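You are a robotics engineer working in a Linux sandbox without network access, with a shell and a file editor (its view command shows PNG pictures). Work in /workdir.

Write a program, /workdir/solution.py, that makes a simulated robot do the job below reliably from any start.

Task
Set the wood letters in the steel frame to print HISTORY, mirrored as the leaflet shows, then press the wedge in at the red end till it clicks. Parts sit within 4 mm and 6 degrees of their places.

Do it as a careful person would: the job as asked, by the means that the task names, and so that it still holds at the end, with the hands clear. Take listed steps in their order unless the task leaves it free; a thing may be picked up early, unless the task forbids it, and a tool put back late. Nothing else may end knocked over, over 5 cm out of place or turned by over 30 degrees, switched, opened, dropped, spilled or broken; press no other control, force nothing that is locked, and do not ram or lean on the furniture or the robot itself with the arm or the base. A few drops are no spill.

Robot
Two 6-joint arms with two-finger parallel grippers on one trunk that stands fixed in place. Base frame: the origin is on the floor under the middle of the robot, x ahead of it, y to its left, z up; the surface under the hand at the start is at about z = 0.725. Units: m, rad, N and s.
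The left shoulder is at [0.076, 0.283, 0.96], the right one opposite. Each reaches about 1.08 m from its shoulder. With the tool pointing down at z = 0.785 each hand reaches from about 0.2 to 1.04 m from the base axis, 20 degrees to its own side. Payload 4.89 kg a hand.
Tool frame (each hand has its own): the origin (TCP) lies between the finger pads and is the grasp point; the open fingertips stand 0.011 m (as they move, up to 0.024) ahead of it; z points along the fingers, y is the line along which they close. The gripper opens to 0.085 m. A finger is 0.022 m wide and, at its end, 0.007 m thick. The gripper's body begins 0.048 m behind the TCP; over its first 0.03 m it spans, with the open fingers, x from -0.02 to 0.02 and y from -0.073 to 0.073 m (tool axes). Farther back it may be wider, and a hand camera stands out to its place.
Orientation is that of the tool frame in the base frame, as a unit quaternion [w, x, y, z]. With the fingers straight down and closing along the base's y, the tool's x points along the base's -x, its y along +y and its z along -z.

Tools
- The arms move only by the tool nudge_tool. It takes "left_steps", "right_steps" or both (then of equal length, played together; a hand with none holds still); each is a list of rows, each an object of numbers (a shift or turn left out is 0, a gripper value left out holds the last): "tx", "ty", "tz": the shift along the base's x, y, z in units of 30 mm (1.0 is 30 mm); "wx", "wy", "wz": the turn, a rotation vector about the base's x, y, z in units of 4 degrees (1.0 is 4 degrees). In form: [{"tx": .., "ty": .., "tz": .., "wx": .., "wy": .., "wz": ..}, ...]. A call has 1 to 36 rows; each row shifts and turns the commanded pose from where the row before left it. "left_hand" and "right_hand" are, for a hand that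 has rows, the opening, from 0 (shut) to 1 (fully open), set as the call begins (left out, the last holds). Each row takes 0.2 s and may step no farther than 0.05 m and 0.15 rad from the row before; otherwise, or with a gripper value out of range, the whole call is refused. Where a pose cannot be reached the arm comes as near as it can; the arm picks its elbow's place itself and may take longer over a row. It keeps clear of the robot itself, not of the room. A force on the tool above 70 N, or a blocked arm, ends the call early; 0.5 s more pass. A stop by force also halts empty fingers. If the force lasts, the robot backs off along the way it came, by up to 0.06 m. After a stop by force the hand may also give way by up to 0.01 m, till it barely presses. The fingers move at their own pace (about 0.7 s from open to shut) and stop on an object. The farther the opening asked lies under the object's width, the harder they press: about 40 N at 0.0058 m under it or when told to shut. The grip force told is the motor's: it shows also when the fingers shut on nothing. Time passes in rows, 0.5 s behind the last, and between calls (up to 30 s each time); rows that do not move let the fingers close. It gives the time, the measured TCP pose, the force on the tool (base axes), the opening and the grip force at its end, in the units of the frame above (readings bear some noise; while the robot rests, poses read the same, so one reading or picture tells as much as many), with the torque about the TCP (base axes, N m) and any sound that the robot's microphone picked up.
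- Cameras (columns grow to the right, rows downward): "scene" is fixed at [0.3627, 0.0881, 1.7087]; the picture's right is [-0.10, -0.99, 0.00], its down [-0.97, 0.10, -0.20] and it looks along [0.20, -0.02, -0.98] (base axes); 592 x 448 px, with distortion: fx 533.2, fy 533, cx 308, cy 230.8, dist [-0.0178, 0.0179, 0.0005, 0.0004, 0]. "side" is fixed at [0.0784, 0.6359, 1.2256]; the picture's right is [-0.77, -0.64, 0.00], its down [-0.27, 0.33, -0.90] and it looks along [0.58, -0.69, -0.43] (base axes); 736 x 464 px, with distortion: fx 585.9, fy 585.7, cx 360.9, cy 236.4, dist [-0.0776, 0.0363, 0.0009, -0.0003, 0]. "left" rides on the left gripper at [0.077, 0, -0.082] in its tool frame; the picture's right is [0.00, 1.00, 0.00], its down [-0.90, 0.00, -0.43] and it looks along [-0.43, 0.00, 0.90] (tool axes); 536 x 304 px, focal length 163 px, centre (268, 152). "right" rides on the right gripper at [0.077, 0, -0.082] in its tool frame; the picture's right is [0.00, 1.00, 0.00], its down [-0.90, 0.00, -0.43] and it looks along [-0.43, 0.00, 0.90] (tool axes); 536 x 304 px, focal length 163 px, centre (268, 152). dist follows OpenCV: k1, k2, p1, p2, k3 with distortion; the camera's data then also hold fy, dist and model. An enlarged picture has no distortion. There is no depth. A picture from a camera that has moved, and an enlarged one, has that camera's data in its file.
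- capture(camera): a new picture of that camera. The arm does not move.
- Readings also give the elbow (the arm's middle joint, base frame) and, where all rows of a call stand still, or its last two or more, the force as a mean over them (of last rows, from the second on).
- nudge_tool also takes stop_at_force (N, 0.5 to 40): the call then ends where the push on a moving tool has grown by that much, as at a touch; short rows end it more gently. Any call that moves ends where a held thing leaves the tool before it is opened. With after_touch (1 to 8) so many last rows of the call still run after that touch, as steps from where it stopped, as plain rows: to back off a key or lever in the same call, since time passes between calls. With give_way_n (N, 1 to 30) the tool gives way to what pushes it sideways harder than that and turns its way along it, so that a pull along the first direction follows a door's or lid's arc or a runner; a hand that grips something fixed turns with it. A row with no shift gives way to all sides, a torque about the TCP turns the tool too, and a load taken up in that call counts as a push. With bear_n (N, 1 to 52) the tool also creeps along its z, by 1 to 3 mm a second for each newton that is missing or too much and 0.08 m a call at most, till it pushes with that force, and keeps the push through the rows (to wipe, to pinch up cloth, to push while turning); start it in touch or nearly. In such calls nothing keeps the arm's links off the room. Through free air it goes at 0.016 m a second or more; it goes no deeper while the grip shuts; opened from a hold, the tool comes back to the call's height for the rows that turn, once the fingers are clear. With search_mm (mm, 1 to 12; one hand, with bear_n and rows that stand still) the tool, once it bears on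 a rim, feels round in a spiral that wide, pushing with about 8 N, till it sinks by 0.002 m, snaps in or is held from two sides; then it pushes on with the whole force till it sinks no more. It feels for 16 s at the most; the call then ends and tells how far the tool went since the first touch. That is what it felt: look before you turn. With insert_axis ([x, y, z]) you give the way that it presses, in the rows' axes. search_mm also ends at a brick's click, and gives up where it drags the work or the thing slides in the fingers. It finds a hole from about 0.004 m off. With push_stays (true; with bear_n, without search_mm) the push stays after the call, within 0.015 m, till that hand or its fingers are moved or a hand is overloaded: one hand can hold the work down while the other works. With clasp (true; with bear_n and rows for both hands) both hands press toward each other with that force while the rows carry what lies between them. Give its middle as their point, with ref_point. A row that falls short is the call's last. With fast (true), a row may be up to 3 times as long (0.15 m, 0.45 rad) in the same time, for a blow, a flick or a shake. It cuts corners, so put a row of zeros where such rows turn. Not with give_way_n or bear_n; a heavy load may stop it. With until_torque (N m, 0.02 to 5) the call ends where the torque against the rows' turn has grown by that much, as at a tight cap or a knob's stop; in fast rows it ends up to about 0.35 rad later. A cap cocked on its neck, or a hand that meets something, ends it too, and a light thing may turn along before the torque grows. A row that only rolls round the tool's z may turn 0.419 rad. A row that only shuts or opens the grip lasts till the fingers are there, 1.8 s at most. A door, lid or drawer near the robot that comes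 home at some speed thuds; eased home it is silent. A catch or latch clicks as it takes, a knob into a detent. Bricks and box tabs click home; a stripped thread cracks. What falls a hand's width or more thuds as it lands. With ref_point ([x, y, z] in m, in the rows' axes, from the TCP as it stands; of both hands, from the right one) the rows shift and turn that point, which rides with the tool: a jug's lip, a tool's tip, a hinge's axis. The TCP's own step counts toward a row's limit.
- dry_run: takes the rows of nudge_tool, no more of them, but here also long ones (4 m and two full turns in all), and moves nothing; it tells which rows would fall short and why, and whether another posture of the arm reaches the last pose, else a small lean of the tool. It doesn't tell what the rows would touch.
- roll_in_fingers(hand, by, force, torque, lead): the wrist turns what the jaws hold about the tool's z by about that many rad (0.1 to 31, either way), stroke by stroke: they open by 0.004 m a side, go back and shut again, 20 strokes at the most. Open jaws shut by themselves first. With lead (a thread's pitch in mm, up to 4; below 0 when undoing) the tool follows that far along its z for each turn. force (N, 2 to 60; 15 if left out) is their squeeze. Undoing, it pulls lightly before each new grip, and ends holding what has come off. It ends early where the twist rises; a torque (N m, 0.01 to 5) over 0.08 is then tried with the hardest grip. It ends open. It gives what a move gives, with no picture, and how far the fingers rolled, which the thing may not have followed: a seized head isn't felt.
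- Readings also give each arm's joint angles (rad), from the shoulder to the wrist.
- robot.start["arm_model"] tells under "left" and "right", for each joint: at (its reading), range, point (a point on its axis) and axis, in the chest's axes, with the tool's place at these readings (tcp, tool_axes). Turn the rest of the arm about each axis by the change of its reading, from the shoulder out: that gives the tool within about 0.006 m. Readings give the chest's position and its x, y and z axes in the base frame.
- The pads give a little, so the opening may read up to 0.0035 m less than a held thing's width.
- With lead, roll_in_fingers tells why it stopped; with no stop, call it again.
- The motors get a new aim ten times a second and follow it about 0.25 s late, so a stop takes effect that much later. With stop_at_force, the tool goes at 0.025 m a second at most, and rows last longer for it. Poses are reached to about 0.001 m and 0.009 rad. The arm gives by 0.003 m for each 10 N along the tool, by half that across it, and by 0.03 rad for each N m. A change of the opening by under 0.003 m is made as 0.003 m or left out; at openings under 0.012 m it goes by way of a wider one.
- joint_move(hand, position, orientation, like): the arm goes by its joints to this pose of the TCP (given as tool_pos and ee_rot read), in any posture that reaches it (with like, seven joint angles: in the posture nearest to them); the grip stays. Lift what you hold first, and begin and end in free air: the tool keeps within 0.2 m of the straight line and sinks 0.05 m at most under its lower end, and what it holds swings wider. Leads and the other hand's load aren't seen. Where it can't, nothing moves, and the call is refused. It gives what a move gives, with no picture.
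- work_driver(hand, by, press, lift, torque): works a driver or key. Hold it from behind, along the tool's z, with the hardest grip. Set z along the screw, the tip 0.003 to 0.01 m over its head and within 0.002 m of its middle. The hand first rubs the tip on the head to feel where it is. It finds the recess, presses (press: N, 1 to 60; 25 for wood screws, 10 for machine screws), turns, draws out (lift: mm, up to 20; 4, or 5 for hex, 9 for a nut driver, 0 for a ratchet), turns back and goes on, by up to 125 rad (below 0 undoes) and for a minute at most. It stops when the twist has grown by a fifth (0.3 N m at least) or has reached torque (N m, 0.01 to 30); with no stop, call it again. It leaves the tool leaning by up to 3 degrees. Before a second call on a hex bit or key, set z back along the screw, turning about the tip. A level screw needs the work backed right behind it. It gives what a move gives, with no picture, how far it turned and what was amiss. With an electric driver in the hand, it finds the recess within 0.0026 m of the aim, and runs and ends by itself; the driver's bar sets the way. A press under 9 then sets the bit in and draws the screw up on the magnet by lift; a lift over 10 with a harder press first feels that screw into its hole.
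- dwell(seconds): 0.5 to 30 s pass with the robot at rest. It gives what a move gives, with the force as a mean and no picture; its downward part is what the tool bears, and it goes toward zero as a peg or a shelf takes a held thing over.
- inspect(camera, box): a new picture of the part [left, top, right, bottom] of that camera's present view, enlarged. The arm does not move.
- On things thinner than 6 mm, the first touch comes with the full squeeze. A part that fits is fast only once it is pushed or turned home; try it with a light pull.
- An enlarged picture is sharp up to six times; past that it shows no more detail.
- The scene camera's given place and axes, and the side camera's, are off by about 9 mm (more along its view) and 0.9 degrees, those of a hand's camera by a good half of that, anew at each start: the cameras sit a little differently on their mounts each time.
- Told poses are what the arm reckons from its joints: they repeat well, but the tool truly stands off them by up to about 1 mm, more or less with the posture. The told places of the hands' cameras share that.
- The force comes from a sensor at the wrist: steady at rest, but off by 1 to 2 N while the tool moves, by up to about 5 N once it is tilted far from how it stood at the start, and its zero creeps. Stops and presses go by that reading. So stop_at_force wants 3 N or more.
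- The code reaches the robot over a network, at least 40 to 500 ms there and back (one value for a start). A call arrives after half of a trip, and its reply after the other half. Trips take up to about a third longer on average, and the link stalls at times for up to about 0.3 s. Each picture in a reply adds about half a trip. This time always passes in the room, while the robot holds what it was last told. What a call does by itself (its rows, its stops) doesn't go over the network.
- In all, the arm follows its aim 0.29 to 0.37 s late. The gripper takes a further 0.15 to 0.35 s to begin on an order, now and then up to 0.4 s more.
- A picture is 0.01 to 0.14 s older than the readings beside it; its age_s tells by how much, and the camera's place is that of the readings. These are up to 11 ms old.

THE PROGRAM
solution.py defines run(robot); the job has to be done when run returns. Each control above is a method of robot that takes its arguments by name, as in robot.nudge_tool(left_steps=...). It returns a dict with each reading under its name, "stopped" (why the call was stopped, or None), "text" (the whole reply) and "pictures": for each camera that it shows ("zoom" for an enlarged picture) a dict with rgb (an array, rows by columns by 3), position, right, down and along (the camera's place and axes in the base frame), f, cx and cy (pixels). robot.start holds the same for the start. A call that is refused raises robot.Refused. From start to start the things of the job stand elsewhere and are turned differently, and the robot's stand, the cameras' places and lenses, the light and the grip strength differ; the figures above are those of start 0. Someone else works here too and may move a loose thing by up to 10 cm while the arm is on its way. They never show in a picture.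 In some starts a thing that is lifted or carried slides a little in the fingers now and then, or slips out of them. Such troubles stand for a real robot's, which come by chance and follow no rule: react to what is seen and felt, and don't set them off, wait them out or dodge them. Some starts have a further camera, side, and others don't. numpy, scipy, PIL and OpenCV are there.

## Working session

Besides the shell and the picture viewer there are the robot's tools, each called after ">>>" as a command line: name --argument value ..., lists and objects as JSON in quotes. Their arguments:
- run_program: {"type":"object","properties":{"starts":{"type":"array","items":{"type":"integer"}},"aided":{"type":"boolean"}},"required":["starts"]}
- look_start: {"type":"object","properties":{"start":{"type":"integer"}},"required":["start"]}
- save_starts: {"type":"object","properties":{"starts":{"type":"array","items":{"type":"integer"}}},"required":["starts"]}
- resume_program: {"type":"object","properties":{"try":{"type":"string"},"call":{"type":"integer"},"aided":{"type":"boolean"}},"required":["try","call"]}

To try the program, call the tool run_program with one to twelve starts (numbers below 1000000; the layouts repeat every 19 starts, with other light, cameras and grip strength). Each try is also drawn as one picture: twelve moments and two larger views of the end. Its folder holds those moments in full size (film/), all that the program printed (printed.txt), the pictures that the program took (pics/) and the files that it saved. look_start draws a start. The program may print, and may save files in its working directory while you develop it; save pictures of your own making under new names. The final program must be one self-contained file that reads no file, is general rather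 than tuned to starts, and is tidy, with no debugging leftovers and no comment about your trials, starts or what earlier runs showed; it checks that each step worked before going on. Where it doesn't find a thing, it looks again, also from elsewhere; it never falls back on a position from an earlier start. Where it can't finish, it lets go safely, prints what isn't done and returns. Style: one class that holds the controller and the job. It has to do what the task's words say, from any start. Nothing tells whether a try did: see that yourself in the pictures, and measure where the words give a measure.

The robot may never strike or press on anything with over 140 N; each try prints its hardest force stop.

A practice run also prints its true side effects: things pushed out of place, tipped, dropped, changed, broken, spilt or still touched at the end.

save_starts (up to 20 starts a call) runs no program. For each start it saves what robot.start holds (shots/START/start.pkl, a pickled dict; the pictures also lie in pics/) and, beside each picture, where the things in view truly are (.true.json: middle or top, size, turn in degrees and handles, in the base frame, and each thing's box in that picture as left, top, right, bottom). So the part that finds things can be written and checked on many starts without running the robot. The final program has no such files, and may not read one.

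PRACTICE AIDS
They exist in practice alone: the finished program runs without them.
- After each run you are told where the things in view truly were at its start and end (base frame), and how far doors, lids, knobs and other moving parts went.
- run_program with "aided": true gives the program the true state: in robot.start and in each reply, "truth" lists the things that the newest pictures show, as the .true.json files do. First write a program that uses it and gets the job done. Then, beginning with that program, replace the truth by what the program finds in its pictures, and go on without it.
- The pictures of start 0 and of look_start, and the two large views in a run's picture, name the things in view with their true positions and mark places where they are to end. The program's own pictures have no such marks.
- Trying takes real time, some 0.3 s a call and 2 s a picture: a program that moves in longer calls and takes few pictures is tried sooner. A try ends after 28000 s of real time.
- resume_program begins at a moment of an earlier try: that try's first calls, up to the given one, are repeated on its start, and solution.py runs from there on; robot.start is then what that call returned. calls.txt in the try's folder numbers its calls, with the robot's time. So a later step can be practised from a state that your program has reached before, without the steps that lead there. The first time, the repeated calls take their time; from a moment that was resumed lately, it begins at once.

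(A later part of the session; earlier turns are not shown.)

```bash
cd /workdir && cat p2b_find.py p2c_study.py p2d_survey.py p3_move.py
```

```text
    def solve_mount(self, hand, name, sightings):
        """Finds the camera's true place from (view, fitted pose) pairs of one part; returns the misfit."""
        points = self.models[name].points[::4]
        seen = [self.project(view, carry(pose, points)) for view, pose in sightings]
        first = sightings[0][1]

        def misfit(values):
            self.mount[hand] = make_pose(values[:3], turn(values[3:6]))
            placed = carry(shifted(first, values[6:9], values[9:]), points)
            errors = [(self.project(view, placed) - pixels).ravel() * self.pixel_size(view, first[:3, 3])
                      for (view, _), pixels in zip(sightings, seen)]
            return np.concatenate([*errors, values[:3] * 0.1, values[3:6] * 0.06]) / MM

        values = least_squares(misfit, np.zeros(12), x_scale=0.01).x
        return shifted(first, values[6:9], values[9:]), np.sqrt(np.mean(misfit(values) ** 2)) * MM

    # ---------------------------------------------------------------- close looks

    def nearer_hand(self, point):
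        """The hand to look with: the one that holds something has to stay in use."""
        if self.held:
            return self.held.hand
        return min(SIDE, key=lambda hand: np.linalg.norm(self.wrist(hand, point, -Z)[1]))

    def look_from(self, hand, point, radius, twist=0.0, tilt=0.0):
        """Looks at the point from above it, or from as near to that as reach and furniture allow."""
        axes = self.wrist(hand, point, -Z)[0] @ turn(twist * Z) @ turn(tilt * Y)
        above = self.raised(make_pose(point - 0.08 * axes[:, 2], axes))
        homeward = np.array([0.45, 0.2 * SIDE[hand], above[2, 3] + 0.05]) - above[:3, 3]
        for share in np.linspace(0, 1, 21):
            pose = shifted(above, share * homeward)
            if self.reaches(hand, pose) and self.clearance(pose, FULL_OPENING, []) > AMPLE_ROOM:
                break
        self.travel(hand, pose, opening=None if self.held else FULL_OPENING)
        return self.look(hand, point, radius)

    def search_near(self, name, views, guess, limit=14 * MM):
        """Looks for an upright letter close to the guess, also turned the way in which it is easily mistaken."""
        yaws = grid((0, np.pi / 2 if name in REVERSIBLE else np.pi), spread(5 * DEG, 5 * DEG)).sum(1)
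        guesses = leaning([guess @ make_pose(axes=turn(yaw * Z)) for yaw in yaws], 14 * DEG)
        shifts = grid(spread(limit, 1.5 * MM), spread(limit, 1.5 * MM), spread(6 * MM, 6 * MM))
        return self.search(name, views, guesses, shifts, 2 * MM, tries=12)

    def search_widely(self, name, views, point):
        """Looks for a part round the point, lying on any of its faces and perhaps propped up on something."""
        shifts = grid(spread(36 * MM, 3 * MM), spread(36 * MM, 3 * MM), np.arange(-5, 27, 6) * MM)
        shifts = shifts[self.vacant(np.array([*point[:2], BOARD + BODY / 2]) + shifts, name)]
        yaws = np.arange(0, 2 * np.pi, 12 * DEG)
        others = (X, Y, -Z) if name in REVERSIBLE else (X, -X, Y, -Y, -Z)
        groups = [[resting(name, point, up, yaw) for up in ups for yaw in yaws] for ups in ([Z], others)]
        fits = [(None, 0.0)]
        for angle in (0, 18 * DEG, 36 * DEG):
            if len(shifts) and best_fit(fits)[1] < GOOD_FIT[name] + 0.08:
                fits += [self.search(name, views, leaning(group, angle), shifts, 3 * MM, tries=20, wary=True)
                         for group in groups]
        return best_fit(fits)

    def vacant(self, points, name):
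        """Which points could be the middle of this part, given everything else."""
        gaps = [box_distance(points, solid) for solid in self.solids((name,)) + self.furniture]
        return np.min([np.ones(len(points)), *gaps], axis=0) > 5 * MM

    def plausible(self, name, views, pose):
        """Whether a part can lie there, and its upper side has the colour and the markings that it should."""
        up = axis_up(pose)
        top = carry(pose, (grid(*[spread(0.35, 0.07)] * 3) * (1 - np.abs(up)) + up / 2) * size_of(name))[None]
        colours = np.array([self.sample(view.colour, self.project(view, top))[0] for view in views])
        red = np.median(colours @ REDNESS) > 0.35
        blank = np.ptp(np.percentile(colours @ OFF_INK, (10, 90), axis=1), axis=0).min() < 0.35
        return (red == (name == WEDGE) and (red or blank or up[2] > 0) and pose[2, 3] > DESK + 6 * MM
                and self.vacant(pose[None, :3, 3], name)[0])

    def accept(self, name, views, pose, score):
        """Takes a fit for the place of a loose part if the pictures bear it out."""
        if score < GOOD_FIT[name] or not self.plausible(name, views, pose):
            return False
        self.poses[name], self.sightings[name] = pose, views
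        return True

    def study(self, name, guess, thorough=True):
        """Measures a part that may lie about there; tells whether it was found."""
        self.poses.pop(name, None)
        point = guess[:3, 3]
        hand = self.nearer_hand(point)
        if name != WEDGE and axis_up(guess)[2] > 0:
            views = [self.look_from(hand, point, 36 * MM)]
            if self.accept(name, views, *self.search_near(name, views, guess)) or not thorough:
                return name in self.poses
        views = [self.look_from(hand, point, 50 * MM, twist) for twist in spread(120 * DEG, 120 * DEG)]
        return self.accept(name, views, *self.search_widely(name, views, point))

    def study_frame(self, guess):
        """Measures the frame from two sides; tells whether it was found."""
        self.poses.pop(FRAME, None)
        point = guess[:3, 3]
        hand = self.nearer_hand(point)
        across = wrap(2 * self.twist(hand, make_pose(point, guess[:3, :3] @ pointing_down(90 * DEG)))) / 2
        views = [self.look_from(hand, point, 0.1, across - np.copysign(twist, across)) for twist in (0, 150 * DEG)]
        red_end = make_pose((PATCH[0, 0], 0, 0))
        guesses = [guess @ red_end @ make_pose(axes=turn(yaw * Z)) @ np.linalg.inv(red_end) @ make_pose(axes=turn(dip * Y))
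                   for yaw in spread(9 * DEG, 1.5 * DEG) for dip in spread(2.5 * DEG, 2.5 * DEG)]
        shifts = grid(spread(16 * MM, 2 * MM), spread(16 * MM, 2 * MM), (-3 * MM, 0))
        pose, score = self.search(FRAME, views, guesses, shifts, 2.5 * MM, tries=8)
        if score >= GOOD_FIT[FRAME]:
            self.poses[FRAME] = pose
        return FRAME in self.poses

    def calibrate(self, hand, name, guess):
        """Finds how the camera truly sits on the hand, from views all round one letter."""
        sightings, pose = [], guess
        for stance in np.array([(0, 0), (0, 22), (-85, 0), (0, -18), (85, 0)]) * DEG:
            view = self.look_from(hand, pose[:3, 3], 40 * MM, *stance)
            pose, score = self.search_near(name, [view], pose, 24 * MM)
            if score < GOOD_FIT[name]:
                return
            sightings.append((view, pose))
        views = [view for view, _ in sightings]
        pose, misfit = self.solve_mount(hand, name, sightings)
        if misfit < 0.35 * MM and self.accept(name, views[-2:], *self.fit(name, views, pose)):
            self.calibrated.add(hand)
        else:
            self.mount[hand] = np.eye(4)

    # ---------------------------------------------------------------- searching the desk

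    def find_leaflet(self):
        """Finds the sloping plane on which two pictures, taken side by side, look alike."""
        views = []
        for y in (0.10, 0.0):
            self.travel("left", make_pose((0.61, y, 0.98), pointing_down(0, -20 * DEG)))
            views.append(self.snap("left", (0.5, 0.4), 0.4))
        up_slope, across = np.arange(0.01, 0.2, 3 * MM), spread(0.24, 3 * MM)
        sheet = grid(up_slope, across, [0]).reshape(len(up_slope), -1, 3)

        def likeness(plane):
            pictures = [self.sample(view.colour, self.project(view, carry(plane, sheet))) for view in views]
            first, second = (np.tanh(np.diff(cv2.GaussianBlur(picture, (0, 0), 1), axis=1) / 0.04)
                             for picture in pictures)
            return np.mean(first * second) - 0.25 * np.mean((first - second) ** 2)

        plane = max((make_pose((foot, 0, DESK), turn(yaw * Z) @ turn(-LEAFLET_SLOPE * Y))
                     for foot in np.arange(0.62, 0.9, 3 * MM) for yaw in spread(14 * DEG, 2 * DEG)), key=likeness)
        place, half = box((-0.2, -0.6, -0.4), (0.32, 0.6, 0))
        self.furniture = [(plane @ place, half)]

    def find_tray(self, view):
        """Puts boxes round the blue tray and the paper racks behind it."""
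        plan, places, seen = self.plan_view(view, view.colour, DESK, 2 * MM)
        blue = cv2.morphologyEx(np.uint8(seen & (plan[..., 2] - plan[..., 1] > 0.7)), cv2.MORPH_OPEN, np.ones((7, 7)))
        if blue.sum() > 2000:
            labels = cv2.connectedComponents(blue)[1]
            low, high = np.percentile(places[labels == np.bincount(labels[labels > 0]).argmax()], (0.2, 99.8), axis=0)
            self.furniture[1:] = [box((*low, DESK), (*high, DESK + TRAY_HEIGHT)),
                                  box((high[0], low[1], DESK), (high[0] + 0.3, high[1] + 0.02, DESK + 0.3))]

    def take_overviews(self, x, y, tilt):
        self.overviews = {}
        for hand in sorted(SIDE, key=self.parked) if not self.held else [self.held.hand]:
            self.travel(hand, make_pose((x, 0 if self.held else y * SIDE[hand], 1.01), pointing_down(0, tilt)),
                        opening=None if self.held else FULL_OPENING)
            self.overviews[hand] = self.snap(hand, (0.5, 0.35), 0.35)

    def candidates(self, names):
        """Places in the overviews that look like these things from above, as (name, pose), best first."""
        letters = {name: (glyph_outlines(name), -size_of(name)[:2] / 2, size_of(name)[:2] / 2)
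                   for name in names if name in WORD}
        half = size_of(WEDGE)[:2] / 2
        reds = {WEDGE: ([rectangle(-half, half)], -half - 9 * MM, half + 9 * MM),
                FRAME: ([rectangle(*STRIPE), rectangle(*PATCH)], (-0.131, -0.04), (-0.065, 0.04))}
        reds = {name: shape for name, shape in reds.items() if name in names}
        matches = []
        for view in self.overviews.values():
            matches += self.match_patterns(view, view.colour @ -OFF_INK, BOARD + BODY + RELIEF, letters)
            matches += self.match_patterns(view, view.colour @ REDNESS, BOARD + RIM, reds)
        matches.sort(key=lambda match: -match[0])
        return [(name, shifted(pose, (BOARD + (name != FRAME) * BODY / 2 - pose[2, 3]) * Z))
                for score, name, pose in matches if score > 0.6]

    def lying_candidate(self, name, tried):
        """The place in the overviews that looks most like the letter with its face not up."""
        shifts = grid(*(np.arange(low, high, 3 * MM) for low, high in WORK_AREA.T), [0])
        shifts = shifts[self.vacant(shifts + (BOARD + BODY / 2) * Z, name)]
        for point in tried:
            shifts = shifts[np.linalg.norm(shifts[:, :2] - point[:2], axis=1) > 0.03]
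        guesses = [resting(name, (0, 0), up, yaw, (DESK + BOARD) / 2) for up in (X, Y, -Z)
                   for yaw in np.arange(0, np.pi, 12 * DEG)]
        return best_fit(self.search(name, [view], guesses, shifts, 4 * MM, tries=30, wary=True)
                        for view in self.overviews.values())[0]

    def try_candidates(self, names):
        """Looks closely at the likeliest places of each of these things until it is found."""
        tried = {name: [] for name in names}
        for name, pose in self.candidates(names):
            point = carry(pose, PATCH[0, 0] * X + RIM * Z) if name == FRAME else pose[:3, 3]
            if (name not in self.poses and self.vacant(point[None], name)[0] and len(tried[name]) < 2
                    and all(np.linalg.norm(point - other) > 0.02 for other in tried[name])):
                tried[name].append(point)
                if name == FRAME:
                    self.study_frame(pose)
                else:
                    self.study(name, pose, thorough=False)

    def calibrate_hands(self):
        letters = [(name, pose) for name, pose in self.candidates(WORD) if self.vacant(pose[None, :3, 3], name)[0]]
        for hand in sorted(SIDE, key=self.parked):
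            within_reach = [(name, pose) for name, pose in letters
                            if np.linalg.norm(self.wrist(hand, pose[:3, 3], -Z)[1]) < ARM_STRETCH - 0.15]
            for name, pose in within_reach[:3]:
                if hand not in self.calibrated:
                    self.calibrate(hand, name, pose)

    def missing(self, names=(FRAME, *PARTS)):
        return [name for name in names if name not in self.poses and name not in self.seated
                and not (self.held and self.held.name == name)]

    def search_desk(self):
        """Finds whatever has no known place, looking from other places as long as something is left."""
        for attempt, station in enumerate(OVERVIEWS):
            if not self.missing():
                return
            if attempt > 1:
                self.poses = {name: pose for name, pose in self.poses.items() if name == FRAME or self.held}
            self.take_overviews(*station)
            if len(self.calibrated) < len(SIDE):
                self.find_tray(self.overviews["right"])
                self.calibrate_hands()
                if len(self.calibrated) < len(SIDE):
                    continue
                self.find_tray(self.overviews["right"])
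            for names in ((FRAME,), WORD, (WEDGE,)):
                self.try_candidates(self.missing(names))
            for name in self.missing(PARTS):
                tried = []
                while name not in self.poses and len(tried) < 2:
                    guess = self.lying_candidate(name, tried)
                    tried.append(guess[:3, 3])
                    self.study(name, guess)
        if self.missing():
            raise Unfinished(f"could not find: {', '.join(self.missing())}")

    def free_spots(self, name):
        """Bare places with room round them that both hands reach, the nearest to the part first."""
        spots = grid(np.arange(0.38, 0.7, 0.02), spread(0.24, 0.03), [BOARD])
        patches = spots[:, None] + grid(spread(36 * MM, 3 * MM), spread(36 * MM, 3 * MM), [0])
        bareness = np.max([self.sample(1 - np.linalg.norm(self.edge_field(view, 1), axis=2),
                                       self.project(view, patches)).min(1) for view in self.overviews.values()], axis=0)
        room = np.min([box_distance(spots, solid) for solid in self.solids() + self.furniture], axis=0)
        spots = [spot for spot in spots[(bareness > 0.75) & (room > 0.055)]
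                 if all(self.reaches(hand, make_pose(spot + 0.03 * Z, pointing_down(0))) for hand in SIDE)]
        return sorted(spots, key=lambda spot: np.linalg.norm(spot - self.pose_of(name)[:3, 3]))

    # ---------------------------------------------------------------- moving the arms

    def tool(self, hand):
        w, x, y, z = self.reading[f"{hand}_ee_rot"]
        return make_pose(self.reading[f"{hand}_tool_pos"], Rotation.from_quat([x, y, z, w]).as_matrix())

    def opening(self, hand):
        return self.reading[f"{hand}_width"]

    def wrist(self, hand, position, ahead):
        """The tool's axes with the last joint at zero, and the first wrist joint's place from the shoulder."""
        pivot, offset = self.shoulder[hand]
        centre = position - WRIST_TO_TCP * ahead - pivot
        bearing = np.arctan2(centre[1], centre[0]) - np.arcsin(np.clip(offset / np.hypot(*centre[:2]), -1, 1))
        across = turn(bearing * Z) @ Y
        back = np.cross(across, ahead) / np.linalg.norm(np.cross(across, ahead))
        return np.column_stack([back, np.cross(ahead, back), ahead]), centre + WRIST_LINK * back - offset * across

    def twist(self, hand, pose):
        """The last joint's angle at this pose of the tool."""
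        x, y, _ = pose[:3, 0] @ self.wrist(hand, pose[:3, 3], pose[:3, 2])[0]
        return np.arctan2(y, x)

    def reaches(self, hand, pose):
        """Whether the arm gets to the pose and lifts from it, with its wrist well above the desk."""
        joint = self.wrist(hand, pose[:3, 3], pose[:3, 2])[1]
        lift = max(TRAVEL_HEIGHT - pose[2, 3], 0) * Z
        return (0.25 < np.linalg.norm(joint) and np.linalg.norm(joint + lift) < ARM_STRETCH
                and abs(self.twist(hand, pose)) < TWIST_LIMIT and joint[2] + self.shoulder[hand][0][2] > DESK + 0.11)

    def way(self, hand, start, goal, step):
        """Poses along the straight line, with the wrist turning the way round that its range allows."""
        lean, twists = swing(start[:3, 2], goal[:3, 2]), (self.twist(hand, start), self.twist(hand, goal))
        count = int(np.linalg.norm(goal[:3, 3] - start[:3, 3]) / step) + 1
        while True:
            poses = [start]
            for share in np.arange(1, count + 1) / count:
                position = start[:3, 3] + share * (goal[:3, 3] - start[:3, 3])
                axes = self.wrist(hand, position, turn(share * lean) @ start[:3, 2])[0]
                poses.append(make_pose(position, axes @ turn(np.interp(share, (0, 1), twists) * Z)))
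            widest = max(np.linalg.norm(turn_between(*pair)) for pair in zip(poses, poses[1:]))
            if widest < 0.145:
                return poses[1:]
            count = int(count * min(widest / 0.145, 2)) + 1

    def move(self, hand, *goals, opening=None, step=0.04, **options):
        """Takes the tool through the goals; tells whether it got there without being stopped."""
        poses = [self.aim[hand]]
        for goal in goals:
            poses += self.way(hand, poses[-1], goal, step)
        rows = [dict(zip(("tx", "ty", "tz", "wx", "wy", "wz"),
                         np.r_[(end[:3, 3] - start[:3, 3]) / ROW_SHIFT, turn_between(start, end) / ROW_TURN].tolist()))
                for start, end in zip(poses, poses[1:])]
        if opening is not None:
            options[f"{hand}_hand"] = float(np.clip(opening / FULL_OPENING, 0, 1))
        for first in range(0, len(rows), ROWS_PER_CALL):
            self.reading = self.robot.nudge_tool(**{f"{hand}_steps": rows[first:first + ROWS_PER_CALL]}, **options)
            if all(name in self.seated for name in WORD) and re.search(r"heard:.*(snap|click)", self.reading["text"]):
                self.clicked = True
            if self.reading["stopped"]:
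                break

        # The commanded pose is not told: it is reckoned from the rows and drawn toward the measured one.
        tool, stop = self.tool(hand), self.reading["stopped"] or ""
        miss = tool[:3, 3] - poses[-1][:3, 3]
        arrived = not stop and np.linalg.norm(miss) < 4 * MM
        self.moves_reckoned[hand] = min(self.moves_reckoned[hand] + 1, 4) if arrived else 0
        share = 1 / max(self.moves_reckoned[hand], 1)
        self.aim[hand] = shifted(poses[-1], share * miss, share * turn_between(poses[-1], tool))

        held = self.held
        if held and held.hand == hand and (self.opening(hand) < held.width - 6 * MM or "left the tool" in stop):
            self.unchecked, self.held = (held.name, resting(held.name, tool[:3, 3], Z, heading(tool @ held.grip))), None
            raise Setback(f"{held.name} slipped out of the fingers")
        return arrived

    def set_fingers(self, hand, opening):
        self.move(hand, self.aim[hand], opening=opening)

    def raised(self, pose):
        return shifted(pose, max(TRAVEL_HEIGHT - pose[2, 3], 0) * Z)

    def travel(self, hand, goal, opening=None):
        """Goes over everything on the desk to a pose in free air, after sending the other hand aside."""
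        if goal[1, 3] * SIDE[hand] < PARKING[1]:
            self.park(*(other for other in SIDE if other != hand))
        for _ in range(2):
            stations = [self.aim[hand], self.raised(self.aim[hand]), self.raised(goal)]
            stations = [pose for before, pose in zip(stations, stations[1:])
                        if not np.allclose(pose, before, atol=2 * MM) and not np.allclose(pose, goal, atol=2 * MM)]
            if self.move(hand, *stations, goal, opening=opening):
                return
            if self.reading["stopped"]:
                break
        raise Setback(f"the {hand} arm did not get where it had to go")

    def parked(self, hand):
        return np.linalg.norm(self.aim[hand][:3, 3] - PARKING * (1, SIDE[hand], 1)) < 0.01

    def park(self, hand):
        if not self.parked(hand):
            self.travel(hand, make_pose(PARKING * (1, SIDE[hand], 1), pointing_down(0)))

    def clearance(self, pose, opening, obstacles, floor=BOARD - 2 * MM):
        """The least gap between the hand at this pose and the obstacles, the furniture or the floor."""
        points = carry(pose, hand_points(round(opening, 3)))
        return min([points[:, 2].min() - floor] + [box_distance(points, solid).min() for solid in obstacles]
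                   + [box_distance(points, solid).min() - 5 * MM for solid in self.furniture])
```

```bash
cd /workdir && cat p4_job.py p5_run.py dev.py
```

```text
    # ---------------------------------------------------------------- choosing grasps

    def effort(self, hand, tool):
        return np.linalg.norm(self.wrist(hand, tool[:3, 3], tool[:3, 2])[1]) + 0.03 * abs(self.twist(hand, tool))

    def rank(self, name, options, needed):
        """Plans for the (hand, grasp) pairs that reach the part and leave the fingers room, best first."""
        obstacles, plans = self.solids((name,)) + self.bumps, []
        for hand, grasp in options:
            tool = self.poses[name] @ grasp.tool
            if not self.reaches(hand, tool):
                continue
            shut = self.clearance(tool, grasp.width, obstacles)
            room, margin = max((min(self.clearance(tool, grasp.width + 2 * margin, obstacles), shut, margin), margin)
                               for margin in (7 * MM, 5 * MM, 3 * MM))
            if room >= needed:
                merit = min(room, AMPLE_ROOM) - 2 * MM * self.effort(hand, tool) - grasp.drawback
                plans.append(SimpleNamespace(**vars(grasp), hand=hand, opening=grasp.width + 2 * margin, merit=merit))
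        return sorted(plans, key=lambda plan: -plan.merit)

    def seat(self, name, gap=0.0):
        """Where the part belongs, in the frame's axes, with a gap left to what it is set against.

        A letter is set against the one before it. The wedge locks only against the wall at the red end.
        """
        index = PARTS.index(name)
        start = min([SLOT[0]] + [self.seated[other][0, 3] - WIDTH[other] / 2
                                 for other in PARTS[:index] if other in self.seated])
        end = max([-SLOT[0]] + [self.seated[other][0, 3] + WIDTH[other] / 2
                                for other in PARTS[index + 1:] if other in self.seated])
        offset = min(gap, (start - end - WIDTH[name]) / 2) + WIDTH[name] / 2
        return make_pose((end + offset if name == WEDGE else start - offset, 0, FLOOR + BODY / 2))

    def plan_setting(self, name, needed):
        """The best way to take an upright part by its ends and bring it to its seat."""
        if axis_up(self.poses[name])[2] < 1:
            return None
        # The pads keep toward the red end, so that they do not rub on the neighbour.
        aside = min((WIDTH[name] - PAD_WIDTH) / 2 - 2 * MM, 0)
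        options = []
        for hand, closing, yaw, higher in product(SIDE, (Y, -Y), (0, np.pi) if name in REVERSIBLE else (0,), (0, 2 * MM)):
            grasp = make_grasp(name, Z, closing, np.array([aside, 0, TIP_OVER_FOOT + higher - BODY / 2]), drawback=higher)
            tool = self.poses[FRAME] @ self.seat(name) @ grasp.tool
            if (all(self.reaches(hand, shifted(tool, side * tool[:3, 0], side * 3 * Z)) for side in (-0.05, 0.05))
                    and abs(self.twist(hand, tool)) < TWIST_LIMIT - 0.15
                    and self.clearance(tool, LENGTH + 7 * MM, []) > AMPLE_ROOM):
                grasp.tool = make_pose(axes=turn(yaw * Z)) @ grasp.tool
                options.append((hand, grasp))
        return next(iter(self.rank(name, options, needed)), None)

    def choose_resting(self, name, hand, grip, width, up, spots):
        """A pose on a free spot, with this axis up, in which the hand can leave the part."""
        obstacles, inverse_grip = self.solids((name,)), np.linalg.inv(grip)
        poses = [resting(name, spot, up, yaw) for spot in spots[:16] for yaw in np.arange(12) * 30 * DEG]
        for pose in sorted(poses, key=lambda pose: abs(self.twist(hand, pose @ inverse_grip))
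                           + 5 * np.linalg.norm(pose[:3, 3] - spots[0])):
            tool = pose @ inverse_grip
            if (self.reaches(hand, tool) and self.clearance(tool, width, [], BOARD) > 1.5 * MM
                    and self.clearance(tool, width + 12 * MM, obstacles, 0) > 10 * MM):
                return pose
        return None

    def plan_laying(self, name, grasps, new_up, needed):
        """The best way to take a part by one of the grasps and lay it on a free spot with this axis up."""
        spots = self.free_spots(name)
        for plan in self.rank(name, product(SIDE, grasps), needed):
            plan.goal = self.choose_resting(name, plan.hand, plan.grip, plan.width, new_up, spots)
            if plan.goal is not None:
                return plan
        return None

    def plan_turning(self, name, needed):
        """A quarter turn that brings the part's face up, or nearer to that."""
        up = axis_up(self.poses[name])
        if up[2] > 0:
            return None
        new_up = X if up[2] else Z
        axis, half = np.cross(new_up, up), size_of(name) / 2
        grasps = [make_grasp(name, up, sign * axis, up * (np.abs(up) @ half - depth)
                             + new_up * (np.abs(new_up) @ half - new_depth), -sign * lean * DEG,
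                             drawback=0.4 * (20 * MM - depth - new_depth))
                  for sign, lean, depth, new_depth in product((1, -1), (22, 30), (9 * MM, 7 * MM, 5 * MM), (7 * MM, 5 * MM))]
        return self.plan_laying(name, grasps, new_up, needed)

    def plan_shifting(self, name, needed):
        """A move to a free spot, with the part the same way up."""
        up, half = axis_up(self.poses[name]), size_of(name) / 2
        grasps = [make_grasp(name, up, closing, up * (np.abs(up) @ half - depth) + np.cross(up, closing) * aside, lean,
                             drawback=0.1 * abs(aside) + 2 * MM * abs(lean) + 8 * MM - depth + abs(closing[2]) * MM)
                  for closing in (X, -X, Y, -Y, Z, -Z) if not closing @ up for depth in (8 * MM, 6 * MM)
                  for aside, lean in ((0, 0), (8 * MM, 0), (-8 * MM, 0), (0, 20 * DEG), (0, -20 * DEG))]
        return self.plan_laying(name, grasps, up, needed)

    # ---------------------------------------------------------------- handling the parts

    def hovering(self, tool):
        """The pose from which the tool comes straight in along its fingers."""
        return shifted(tool, -tool[:3, 2] * np.clip((TRAVEL_HEIGHT - tool[2, 3]) / -tool[2, 2], 0.03, 0.07))

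    def pick(self, name, plan):
        hand, known = plan.hand, self.poses[name]
        self.travel(hand, self.hovering(known @ plan.tool), opening=plan.opening)
        view = self.look(hand, known[:3, 3], 32 * MM)
        pose, score = self.fit(name, [view], known)
        if score < FAIR_FIT[name] or np.linalg.norm(pose[:2, 3] - known[:2, 3]) > 3.5 * MM:
            self.study(name, known, thorough=False)
            raise Setback(f"{name} is no longer where it was seen")
        self.poses[name] = self.fit(name, [*self.sightings[name], view], known)[0]

        tool = self.poses[name] @ plan.tool
        arrived = self.move(hand, self.hovering(tool), tool, step=5 * MM, stop_at_force=8)
        fingertips = [(self.tool(hand) @ pose, half) for pose, half in hand_solids(plan.opening)[:2]]
        if arrived:
            self.set_fingers(hand, 0)
            if abs(self.opening(hand) - plan.width + 1.5 * MM) < 4 * MM:
                self.held = SimpleNamespace(name=name, hand=hand, width=plan.width, grip=plan.grip)
                self.bumps = []
                del self.poses[name]
                self.move(hand, self.raised(tool), step=15 * MM)
                return
            self.set_fingers(hand, plan.opening)
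        self.move(hand, self.hovering(tool), step=15 * MM)
        if self.study(name, known) and np.linalg.norm(self.poses[name][:3, 3] - known[:3, 3]) < 3 * MM:
            self.bumps += fingertips
        raise Setback(f"the fingers did not get hold of {name}")

    def measure_grip(self, view):
        """Finds how the part lies between the pads; tells whether it was seen there."""
        held, tool = self.held, self.tool(self.held.hand)
        guesses = [shifted(tool @ held.grip, rotation=angle * tool[:3, 1]) for angle in spread(30 * DEG, 6 * DEG)]
        shifts = grid(spread(9 * MM, 1.5 * MM), [0], spread(9 * MM, 1.5 * MM)) @ tool[:3, :3].T
        pose, score = self.search(held.name, [view], guesses, shifts, 2 * MM, freedom=BETWEEN_PADS, axes=tool[:3, :3])
        if score >= FAIR_FIT[held.name]:
            held.grip = np.linalg.inv(tool) @ pose
        return score >= FAIR_FIT[held.name]

    def release(self, extra):
        """Opens the fingers a little and draws them off; returns the pose in which the part was left."""
        held, pose = self.held, self.pose_of(self.held.name)
        self.held = None
        self.set_fingers(held.hand, held.width + extra)
        self.move(held.hand, self.hovering(self.aim[held.hand]), step=15 * MM)
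        return pose

    def lay_down(self, goal=None):
        """Sets the held part down by feel, at the goal or else on any free spot; returns where it was left."""
        held = self.held
        if goal is None:
            goal = self.choose_resting(held.name, held.hand, held.grip, held.width, axis_up(self.pose_of(held.name)),
                                       self.free_spots(held.name))
        tool = self.aim[held.hand] if goal is None else goal @ np.linalg.inv(held.grip)
        if goal is not None:
            self.travel(held.hand, shifted(tool, 20 * MM * Z))
        drop = (tool @ held.grip)[2, 3] - DESK
        self.move(held.hand, shifted(tool, -drop * Z), step=2.5 * MM, stop_at_force=4)
        return self.release(12 * MM)

    def insert(self):
        """Lowers the held part into the slot, a little way off its neighbour, and slides it up to it."""
        name, hand = self.held.name, self.held.hand
        before = PARTS[max(PARTS.index(name) - 1, 0)]
        for gap in np.array([2, 2.5, 3, 3, 4, 4]) * MM:
            # The camera has to see the held part, the rails and the neighbour all at once.
            frame, seat = self.poses[FRAME], self.seat(name)
            tool = self.raised(frame @ seat @ np.linalg.inv(self.held.grip))
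            neighbour = carry(frame, seat[:3, 3] + (WIDTH[name] / 2 + 12 * MM) * X)
            sideways = tool[:3, 0] * (1, 1, 0)
            tool = shifted(tool, sideways * ((neighbour - tool[:3, 3]) @ sideways - 30 * MM))
            if not self.reaches(hand, tool):
                break
            self.travel(hand, tool)
            view = self.look(hand, carry(tool, np.array([0.015, 0, 0.025])), 54 * MM)
            if not self.measure_grip(view):
                break
            if not self.follow_frame(view) or before in self.seated and not self.check_seat(before, view):
                self.doubt_frame = True
                raise Setback("the frame or the letters in it are not where they were")

            frame, inverse_grip = self.poses[FRAME], np.linalg.inv(self.held.grip)
            entry, home = (frame @ self.seat(name, clear) @ inverse_grip for clear in (gap, -MM))
            normal = frame[:3, 2]
            if entry[:3, 2] @ -normal < np.cos(20 * DEG):
                break
            self.move(hand, shifted(entry, 32 * MM * normal), step=20 * MM)
            self.move(hand, shifted(entry, 1.2 * MM * normal), step=4 * MM, stop_at_force=14)
            height = (self.tool(hand)[:3, 3] - entry[:3, 3]) @ normal
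            if height < 4 * MM:
                self.move(hand, shifted(home, max(height, MM) * normal), step=MM, stop_at_force=8)
                return self.release(7 * MM)
        return None

    def follow_frame(self, view):
        """Corrects the frame's place from a view; tells whether it is still about where it was."""
        pose, score = self.fit(FRAME, [view], self.poses[FRAME], freedom=LEVEL_ONLY)
        if score >= FAIR_FIT[FRAME]:
            self.poses[FRAME] = pose
        return score >= FAIR_FIT[FRAME]

    def note_if_seated(self, name, pose):
        """Counts a part as set if it stands in the slot, the right way round and up to its neighbour."""
        seat, found = self.seat(name), np.linalg.inv(self.poses[FRAME]) @ pose
        angle = min(np.linalg.norm(turn_between(shifted(seat, rotation=yaw * Z), found))
                    for yaw in ((0, np.pi) if name in REVERSIBLE else (0,)))
        along, across, height = found[:3, 3] - seat[:3, 3]
        slack, play = ((6, 4, 8), 10) if name == WEDGE else ((3.5, 2.5, 3), 5)
        if np.any(np.array([abs(along), abs(across), height]) > np.array(slack) * MM) or angle > play * DEG:
            return False
        self.poses.pop(name, None)
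        self.seated[name] = seat if name == WEDGE else make_pose((found[0, 3], *seat[1:3, 3]))
        return True

    def check_seat(self, name, view):
        frame = self.poses[FRAME]
        shifts = grid(spread(6 * MM, 1.5 * MM), [0], (0, 3 * MM)) @ frame[:3, :3].T
        freedom = LEVEL_ONLY if name == WEDGE else ANY_WAY      # too little of the wedge shows to tell its tilt
        pose, score = self.search(name, [view], [frame @ self.seat(name)], shifts, 2 * MM, freedom=freedom)
        return score >= FAIR_FIT[name] and self.note_if_seated(name, pose)

    def set_part(self, name, plan):
        self.pick(name, plan)
        left_at = self.insert()
        if left_at is None:
            self.study(name, self.lay_down())
            raise Setback(f"{name} did not go into the slot")
        view = self.look(plan.hand, left_at[:3, 3], 55 * MM)
        if not self.check_seat(name, view):
            self.unchecked, self.doubt_frame = (name, left_at), not self.follow_frame(view)
            raise Setback(f"{name} is not seen in its place")

    def check_line(self):
        """Looks over the set parts; those that are not in their places count as loose again."""
        names = [name for name in PARTS if name in self.seated]
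        for group in (names[first:first + 3] for first in range(0, len(names), 3)):
            middle = np.mean([self.pose_of(name)[:3, 3] for name in group], axis=0)
            hand = self.nearer_hand(self.poses[FRAME][:3, 3])
            twist = self.twist(hand, make_pose(middle, self.poses[FRAME][:3, :3] @ pointing_down(90 * DEG)))
            view = self.look_from(hand, middle, 45 * MM, wrap(2 * twist) / 2)
            if not self.follow_frame(view):
                self.doubt_frame = True
                raise Setback("the frame is not where it was")
            for name in group:
                if not self.check_seat(name, view):
                    self.unchecked = (name, self.pose_of(name))
                    del self.seated[name]
                    raise Setback(f"{name} is not seen in its place")

    def bear_down(self, hand):
        """Presses harder and harder till the wedge clicks; failing that, drags it to the red end and tries again."""
        redward = -self.poses[FRAME][:3, 0]
        for drag in (0.5 * MM, 5 * MM):
            self.move(hand, *[self.aim[hand]] * 8, bear_n=5)
            self.move(hand, shifted(self.aim[hand], drag * redward), step=0.4 * MM, bear_n=5)
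            for force in (12, 20, 28, 36, 44, 52):
                if self.clicked or self.reading["stopped"]:
                    return
                # The arm bends under the push, which would shove the wedge sideways.
                side_load = np.array(self.reading[f"{hand}_ft_force"]) * (1, 1, 0)
                goal = shifted(self.aim[hand], SIDE_GIVE * (side_load + 0.12 * force * redward))
                self.move(hand, *[goal] * 8, bear_n=force)

    def press_wedge(self):
        """Sets the shut fingers on the wedge and presses it in."""
        pushes = [make_grasp(WEDGE, Z, closing, BODY / 2 * Z).tool for closing in (X, -X)]
        options = [(hand, push) for hand, push in product(SIDE, pushes)
                   if self.reaches(hand, self.pose_of(WEDGE) @ push)
                   and self.clearance(self.pose_of(WEDGE) @ push, 0, []) > AMPLE_ROOM]
        if not options:
            raise Unfinished("neither hand gets at the wedge")
        hand, push = min(options, key=lambda option: self.effort(option[0], self.pose_of(WEDGE) @ option[1]))
        self.travel(hand, self.raised(self.pose_of(WEDGE) @ push), opening=0)
        if not self.follow_frame(self.look(hand, self.pose_of(WEDGE)[:3, 3], 50 * MM)):
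            self.doubt_frame = True
            raise Setback("the frame is not where it was")

        tool = self.pose_of(WEDGE) @ push
        self.move(hand, shifted(tool, 15 * MM * Z), shifted(tool, -5 * MM * Z), step=3 * MM, stop_at_force=4)
        if -4 * MM < self.tool(hand)[2, 3] - tool[2, 3] < 9 * MM:
            self.bear_down(hand)
        self.move(hand, shifted(self.aim[hand], 30 * MM * Z), step=2.5 * MM)
        self.travel(hand, self.raised(tool))
        if not self.clicked:
            self.unchecked = (WEDGE, self.pose_of(WEDGE))
            del self.seated[WEDGE]
            raise Setback("the wedge did not click")

    # ---------------------------------------------------------------- the job

    def catch_up(self):
        """Finds again whatever a setback has left in doubt."""
        if self.doubt_frame:
            if FRAME not in self.poses or not self.study_frame(self.poses[FRAME]):
                self.search_desk()
            self.doubt_frame = False
            self.check_line()
        if self.unchecked:
            name, pose = self.unchecked
            if self.held:
                self.study(self.held.name, self.lay_down())
            self.unchecked = None
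            self.study(name, pose)
        self.search_desk()
        if self.held:
            self.study(self.held.name, self.lay_down())
            self.search_desk()

    def advance(self, name):
        """Takes a loose part one step toward its place: into the slot, face up, or out of a tight spot."""
        if self.note_if_seated(name, self.poses[name]):
            return
        if self.clicked:
            raise Unfinished(f"the line is locked, but {name} is not seen in its place")
        neighbours = [other for other in PARTS if other != name and other in self.poses
                      and np.linalg.norm(self.poses[other][:3, 3] - self.poses[name][:3, 3]) < 0.08]
        for needed in (ENOUGH_ROOM, 0.5 * MM):
            if plan := self.plan_setting(name, needed):
                return self.set_part(name, plan)
            for part, make_plan in [(name, self.plan_turning)] + [(part, self.plan_shifting) for part in [name, *neighbours]]:
                if plan := make_plan(part, needed):
                    self.pick(part, plan)
                    self.study(part, self.lay_down(plan.goal))
                    return
        if not self.bumps:
            raise Unfinished(f"there is no way to take hold of {name}")
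        self.bumps = []

    def work(self):
        self.find_leaflet()
        for _ in range(MOST_STEPS):
            try:
                self.catch_up()
                loose = [name for name in PARTS if name not in self.seated]
                if loose == [WEDGE]:
                    self.check_line()
                if loose:
                    self.advance(loose[0])
                elif not self.clicked:
                    self.press_wedge()
                else:
                    return self.check_line()
            except Setback as setback:
                print(f"Trying again: {setback}.")
        raise Unfinished("too many attempts have failed")

    def withdraw(self):
        """Sets down what is held and takes both hands away."""
        for _ in range(3):
            try:
                if self.held:
                    self.lay_down()
                for hand in SIDE:
                    self.park(hand)
                return
            except (Setback, self.robot.Refused) as trouble:
                print(f"Trying again: {trouble}.")

    def run(self):
        try:
            self.work()
            print(f"{WORD} is set and the wedge has clicked home.")
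        except (Unfinished, Setback, self.robot.Refused) as trouble:
            undone = [f"{name} is not set" for name in PARTS if name not in self.seated]
            print(f"Stopped: {trouble}. Not done: {', '.join(undone + ['the wedge is not locked'] * (not self.clicked))}.")
        self.withdraw()


def run(robot):
    Typesetter(robot).run()

import pickle, traceback, time, sys
def desc(p):
    return f"{np.round(p[:3,3]*1000,1)} yaw {np.degrees(np.arctan2(p[1,0],p[0,0])):.1f} up {np.round(p[2,:3],3)}"
def tname(n): return {'wedge':'red locking wedge','frame':'steel type frame'}.get(n,'wood letter '+n.lower())
QUIET=False
class Tap:
    def __init__(s,r): s.r=r; s.start=r.start; s.Refused=r.Refused; s.n=0; s.truth={t['name']:t for t in r.start.get('truth',[])}
    def __getattr__(s,k):
        def f(**a):
            o=getattr(s.r,k)(**a); s.n+=1
            for t in o.get('truth',[]): s.truth[t['name']]=t
            if k=='nudge_tool':
                h='left' if 'left_steps' in a else 'right'
                opt={k:round(v,3) if isinstance(v,float) else v for k,v in a.items() if 'steps' not in k}
                if not QUIET: print(f"  #{s.n} t={o['time']:.0f} {h[0]} x{len(a[h+'_steps'])} {opt} -> {np.round(np.array(o[h+'_tool_pos'])*1000,1).tolist()} F{o[h+'_ft_force']} w{o[h+'_width']*1000:.1f} {(o['stopped'] or '')[:90]}")
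                extra=[l for l in o['text'].split('\n') if not l.startswith(('left_','right_','time','chest','truth','stopped')) and 'joints allow' not in l]
                if any(extra): print('     TEXT',' | '.join(extra)[:400])
            return o
        return f
class Dev(Typesetter):
    def __init__(s,r):
        super().__init__(Tap(r)); s.log=[]; s.pics=[]
    def develop(s,hand,picture):
        v=super().develop(hand,picture); v.id=len(s.pics); v.rgb=picture['rgb']
        s.pics.append(dict(picture,hand=hand,tool=(s.tool(hand)[:3,3],s.tool(hand)[:3,:3]),width=s.opening(hand),mount=s.mount[hand].copy(),call=s.robot.n,
            poses=dict(s.poses),seated=dict(s.seated),held=s.held and dict(vars(s.held))))
        return v
    depth=0
    def note(s,what,name,views,r):
        print(f"    {what} {name} v{[v.id for v in views]} {r[1]:.2f} {desc(r[0])}"); s.log.append((name,[v.id for v in views],r[0],r[1],{h:m.copy() for h,m in s.mount.items()}))
    def fit(s,name,views,*a,**k):
        r=super().fit(name,views,*a,**k)
        if not s.depth: s.note('fit',name,views,r)
        return r
    def search(s,name,views,*a,**k):
        s.depth+=1; t=time.time(); r=super().search(name,views,*a,**k); s.depth-=1
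        s.note(f'search({time.time()-t:.1f}s)',name,views,r); return r
    def solve_mount(s,hand,*a):
        r=super().solve_mount(hand,*a); m=s.mount[hand]
        print('    mount',hand,np.round(m[:3,3]*1000,1),np.round(turn_between(np.eye(4),m)/DEG,2),'misfit',round(r[1]*1000,3)); return r
    def measure_grip(s,view):
        g=s.held.grip; r=super().measure_grip(view)
        print('    grip change',np.round((s.held.grip[:3,3]-g[:3,3])*1000,1),np.round(turn_between(g,s.held.grip)/DEG,1)); return r
    def check_seat(s,name,*a):
        seat=s.seat(name); r=super().check_seat(name,*a); f=np.linalg.inv(s.poses[FRAME])@s.log[-1][2]
        print('    seat',name,r,np.round((f[:3,3]-seat[:3,3])*1000,1),np.round(turn_between(seat,f)/DEG,1)); return r
    def pick(s,name,plan):
        print(f"PICK {name} {plan.hand} merit {plan.merit*1000:.1f} opening {plan.opening*1000:.0f} width {plan.width*1000:.0f}", desc(plan.goal) if hasattr(plan,'goal') else ''); return super().pick(name,plan)
    def find_leaflet(s):
        super().find_leaflet(); print('LEAFLET',desc(s.furniture[0][0]@np.linalg.inv(box((-0.2, -0.6, -0.4), (0.32, 0.6, 0))[0])))
    def find_tray(s,v):
        super().find_tray(v); print('TRAY',[(np.round((p[:2,3]-h[:2])*1000),np.round((p[:2,3]+h[:2])*1000)) for p,h in s.furniture[1:2]])
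    def plausible(s,name,views,pose):
        r=super().plausible(name,views,pose)
        if not r: print('    implausible',name)
        return r
    def dump(s):
        for p in s.pics: p['rgb']=np.asarray(p['rgb'],np.uint8)
        pickle.dump((s.pics,s.log,s.furniture),open('dev.pkl','wb'))

class Tee:
    def __init__(s): s.f=open('log.txt','w'); s.out=sys.stdout; s.buf=''
    def write(s,t):
        s.f.write(t); s.buf+=t
        while '\n' in s.buf:
            l,s.buf=s.buf.split('\n',1)
            if l.startswith(('Trying','Stopped','HISTORY','Trace','  File','SUM')) or 'Error' in l: s.out.write(l+'\n')
    def flush(s): s.f.flush()
def run(robot):
    tee=Tee(); sys.stdout=tee; t=time.process_time(); s=Dev(robot)
    try: s.run()
    except Exception: traceback.print_exc(file=sys.stdout)
    print('SUM cpu',round(time.process_time()-t)); tee.flush(); sys.stdout=tee.out; s.dump()
```

```bash
cd /workdir && cat l3.py l2.py off.py show.py ed.py tr.py; ls runs
```

```text
from show import *
pics,log,furn=load_run('012_start36'); o=Off(); o.furniture=furn
fin=pics[-1]['poses']; print(list(fin))
for i in (2,3,31,32,41,42,65,66):
    v=view_of(o,pics,i); o.poses=dict(pics[40]['poses']); o.mount={h:m.copy() for h,m in log[-1][4].items()}
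    half=np.array([12,19])*MM
    for mix in ((1,-1/3,-1/3),(1,-1,-1)):
      t=time.time()
      M=o.match_patterns(v,v.colour@np.array(mix,np.float32),BOARD+BODY,{'I':([rectangle(-half,half)],-half-9*MM,half+9*MM)})
      M.sort(key=lambda m:-m[0]); out=[]
      for s,n,p in M:
        c=p[:3,3]-10*MM*Z
        if o.vacant(c[None],'I')[0] and all(np.linalg.norm(c-d)>.025 for _,d in out): out.append((s,c))
      print(i,[(round(s,2),*np.round(c[:2]*1000).astype(int).tolist()) for s,c in out[:4]],round(time.time()-t,1))
from show import *
pics,log,furn=load_run('012_start36'); o=Off(); ims=[]
for ids in ((35,36,37),):
    V=[view_of(o,pics,i) for i in ids]; o.mount={h:m.copy() for h,m in log[-1][4].items()}
    q=max([l for l in log if l[1]==list(ids)],key=lambda l:l[3])[2]
    for v in V:
        im=o.draw(v,[('I',q)],4); u=(o.project(v,q[:3,3])+.5)*4; r=int(4*0.028/o.pixel_size(v,q[:3,3]))
        ims.append(cv2.resize(cv2.getRectSubPix(im,(2*r,2*r),tuple(u)),(600,600),interpolation=cv2.INTER_AREA))
    for v in V: r=o.fit('I',[v],q); print(desc(r[0]),r[1])
mont(ims,'/tmp/a.png',3,600)
import pickle, numpy as np, cv2, time
from types import SimpleNamespace
src=''.join(open(f).read() for f in ['p1_head.py','p2_see.py'])
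import os
for f in ['p2b_find.py','p2c_study.py','p2d_survey.py','p3_move.py','p4_job.py','p5_run.py']:
    if os.path.exists(f): src+=open(f).read()
exec(src)
from mont import mont
class Off(Typesetter):
    def __init__(s):
        s._tool=None
        super().__init__(SimpleNamespace(start=pickle.load(open('shots/0/start.pkl','rb'))))
    def tool(s,hand):
        if s._tool is not None: return s._tool
        q=s.reading[hand+'_ee_rot']; return make_pose(s.reading[hand+'_tool_pos'],Rotation.from_quat([*q[1:],q[0]]).as_matrix())
    def opening(s,hand): return s._w
    def load(s,p):
        s._tool=make_pose(*p['tool']); s._w=p['width']
        v=s.develop(p['hand'],p); v.rgb=p['rgb']; return v
    def draw(s,view,items,k=1):
        im=cv2.resize(view.rgb[:,:,::-1],None,fx=k,fy=k,interpolation=cv2.INTER_CUBIC)
        for name,pose in items:
            e=s.find_edges(name,view,pose,1e-3)
            if e is None: continue
            w=s.pull(e,pose,0.3e-3)[1]
            for (u,v),ww in zip(e.pixels,w): cv2.circle(im,(int(((u+.5)*k-.5)*16),int(((v+.5)*k-.5)*16)),16,(0,255,0) if ww>0.4 else (0,0,255),-1,cv2.LINE_AA,4)
        return im
def desc(p):
    return f"{np.round(p[:3,3]*1000,1)} yaw {np.degrees(np.arctan2(p[1,0],p[0,0])):.1f} up {np.round(p[2,:3],3)}"
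def tname(n): return {'wedge':'red locking wedge','frame':'steel type frame'}.get(n,'wood letter '+n.lower())
# show.py run ids...: draws the logged fits on the dev pictures
import sys
from off import *
def load_run(run):
    import glob
    pics,log,furn=pickle.load(open(glob.glob(f'runs/{run}*/dev.pkl')[0],'rb')); return pics,log,furn
def view_of(o,pics,i):
    p=pics[i]; v=o.load(p); v.id=i; o.poses=dict(p['poses']); o.seated=dict(p['seated']); o.held=p['held'] and SimpleNamespace(**p['held']); o.mount[p['hand']]=p['mount']; return v
if __name__=='__main__':
    pics,log,furn=load_run(sys.argv[1]); o=Off(); ims=[]
    for i in map(int,sys.argv[2:]):
        v=view_of(o,pics,i); L=[l for l in log if i in l[1] and l[1][-1]<=i+2]
        if L: o.mount=L[-1][4]
        im=o.draw(v,list({l[0]:l[2] for l in L}.items()),1.2); cv2.putText(im,str(i),(5,20),0,.7,(0,255,255),2); ims.append(im)
    mont(ims,'/tmp/a.png',min(len(ims),2),640)
def sub(f,a,b,n=1):
    s=open(f).read(); assert s.count(a)>=1,(f,a); assert n!=1 or s.count(a)==1,(f,a,s.count(a)); open(f,'w').write(s.replace(a,b))
import json,glob
def truth(k):
    T={}
    for f in glob.glob(f'shots/{k%19}/pics/*.true.json'):
        for t in json.load(open(f))['things']: T.setdefault(t['name'],t)
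    return T
002_start18
003_start12
004_start12
005_start12
006_start14
006_start15
006_start17
006_start18
006_start4
006_start8
007_start0
008_start0
009_start0
010_start1
010_start10
010_start16
010_start17
010_start18
010_start2
010_start3
010_start7
011_start19
012_start21
012_start26
012_start36
012_start37
013_start37
014_start37
015_start37
```

```bash
cd /workdir && cat l1.py; cat runs/012_start36/printed.txt | tail -30; grep -n "search\|fit\|implaus" runs/012_start36/log.txt | tail -60
```

```text
from show import *
def letter_model(name,p):
    half=size_of(name)/2; c,h,g,tc=np.array(p)*MM; c=1e-5
    levels=[half*(1,1,-1)+(g,g,-g-h),half+(g,g,p[0]*MM)]
    rows=body_edges(levels)
    for outline in glyph_outlines(name): rows+=outline_edges(outline,BODY/2+RELIEF+tc,INK_EDGE,1.5*MM)
    rows=np.array(rows)
    return SimpleNamespace(points=rows[:, :3], along=rows[:, 3:6], face=rows[:, 6:9], other_face=rows[:, 9:12],kind=rows[:, 12].astype(int), solids=[box(-half, half + RELIEF * Z)], cores=[box((.3*MM+c)*np.array((1,1,0))+.3*MM*Z-half, half - (.3*MM+c)*np.array((1,1,0))-.3*MM*Z)])
G=[('012_start36',(35,36,37),'I'),('012_start36',(78,79,80),'I'),('011',(34,35,36),'O'),('011',(4,5,6,7,8),'S'),('011',(9,10,11,12,13),'T'),('011',(38,),'H'),('011',(55,),'T'),('011',(61,),'R')]
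D=[]
for run,ids,name in G:
    pics,log,furn=load_run(run); o=Off(); V=[view_of(o,pics,i) for i in ids]; o.held=None; o.poses={}; o.mount={h:m.copy() for h,m in log[-1][4].items()}
    L=[l for l in log if l[1]==list(ids) and l[0]==name]; D.append((o,V,name,max(L,key=lambda l:l[3])[2]))
def total(p):
    s=[]
    for o,V,name,q in D:
        o.models[name]=letter_model(name,p); s.append(o.fit(name,V,q,reach=2*MM)[1])
    return np.mean(s),s
for p in [(0,0,0,0),(0,.3,0,0),(0,.5,0,0),(0,.3,.1,0),(0,.3,.15,0),(0,.3,.2,0),(0,.5,.15,0),(0,.7,.15,0),(0,.3,.15,.15),(0,.3,.15,-.15),(.15,.3,.15,0),(-.15,.3,.15,0)]:
    t=total(p); print(p,round(t[0],3),np.round(t[1],2))
Stopped: could not find: I. Not done: H is not set, I is not set, S is not set, T is not set, O is not set, R is not set, Y is not set, wedge is not set, the wedge is not locked.
SUM cpu 542
802:    implausible I
803:    implausible I
804:    implausible I
805:    implausible I
806:    implausible I
807:    implausible I
808:    implausible I
809:    implausible I
810:    implausible I
811:    implausible I
812:    implausible I
813:    implausible I
814:    implausible I
815:    implausible I
816:    implausible I
817:    implausible I
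818:    implausible I
819:    implausible I
820:    implausible I
821:    implausible I
822:    implausible I
823:    implausible I
824:    implausible I
825:    implausible I
826:    search(5.6s) I v[66] 0.46 [ 660.2 -317.9  734.3] yaw 5.8 up [0.982 0.184 0.041]
831:    implausible I
832:    implausible I
833:    implausible I
834:    implausible I
835:    implausible I
836:    search(1.7s) I v[81, 82, 83] 0.19 [710.5 389.9 733.3] yaw 105.2 up [-0.045 -0.002  0.999]
837:    implausible I
838:    implausible I
839:    search(2.6s) I v[81, 82, 83] 0.34 [662.9 365.4 732.8] yaw -178.6 up [ 0.994 -0.03  -0.106]
840:    implausible I
841:    implausible I
842:    implausible I
843:    implausible I
844:    implausible I
845:    implausible I
846:    implausible I
847:    implausible I
848:    implausible I
849:    implausible I
850:    implausible I
851:    search(6.0s) I v[81, 82, 83] 0.16 [670.  377.6 732.4] yaw 104.3 up [-0.134 -0.233  0.963]
852:    implausible I
853:    implausible I
854:    implausible I
855:    search(10.9s) I v[81, 82, 83] 0.33 [678.4 345.4 731.9] yaw -75.0 up [ 0.978 -0.001 -0.209]
856:    implausible I
857:    implausible I
858:    implausible I
859:    search(5.9s) I v[81, 82, 83] 0.21 [663.  366.4 732.8] yaw -160.9 up [-0.762  0.053  0.646]
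860:    implausible I
861:    implausible I
862:    implausible I
863:    implausible I
864:    implausible I
865:    search(11.2s) I v[81, 82, 83] 0.33 [669.7 375.4 731.3] yaw 88.4 up [ 0.981 -0.055 -0.186]
```

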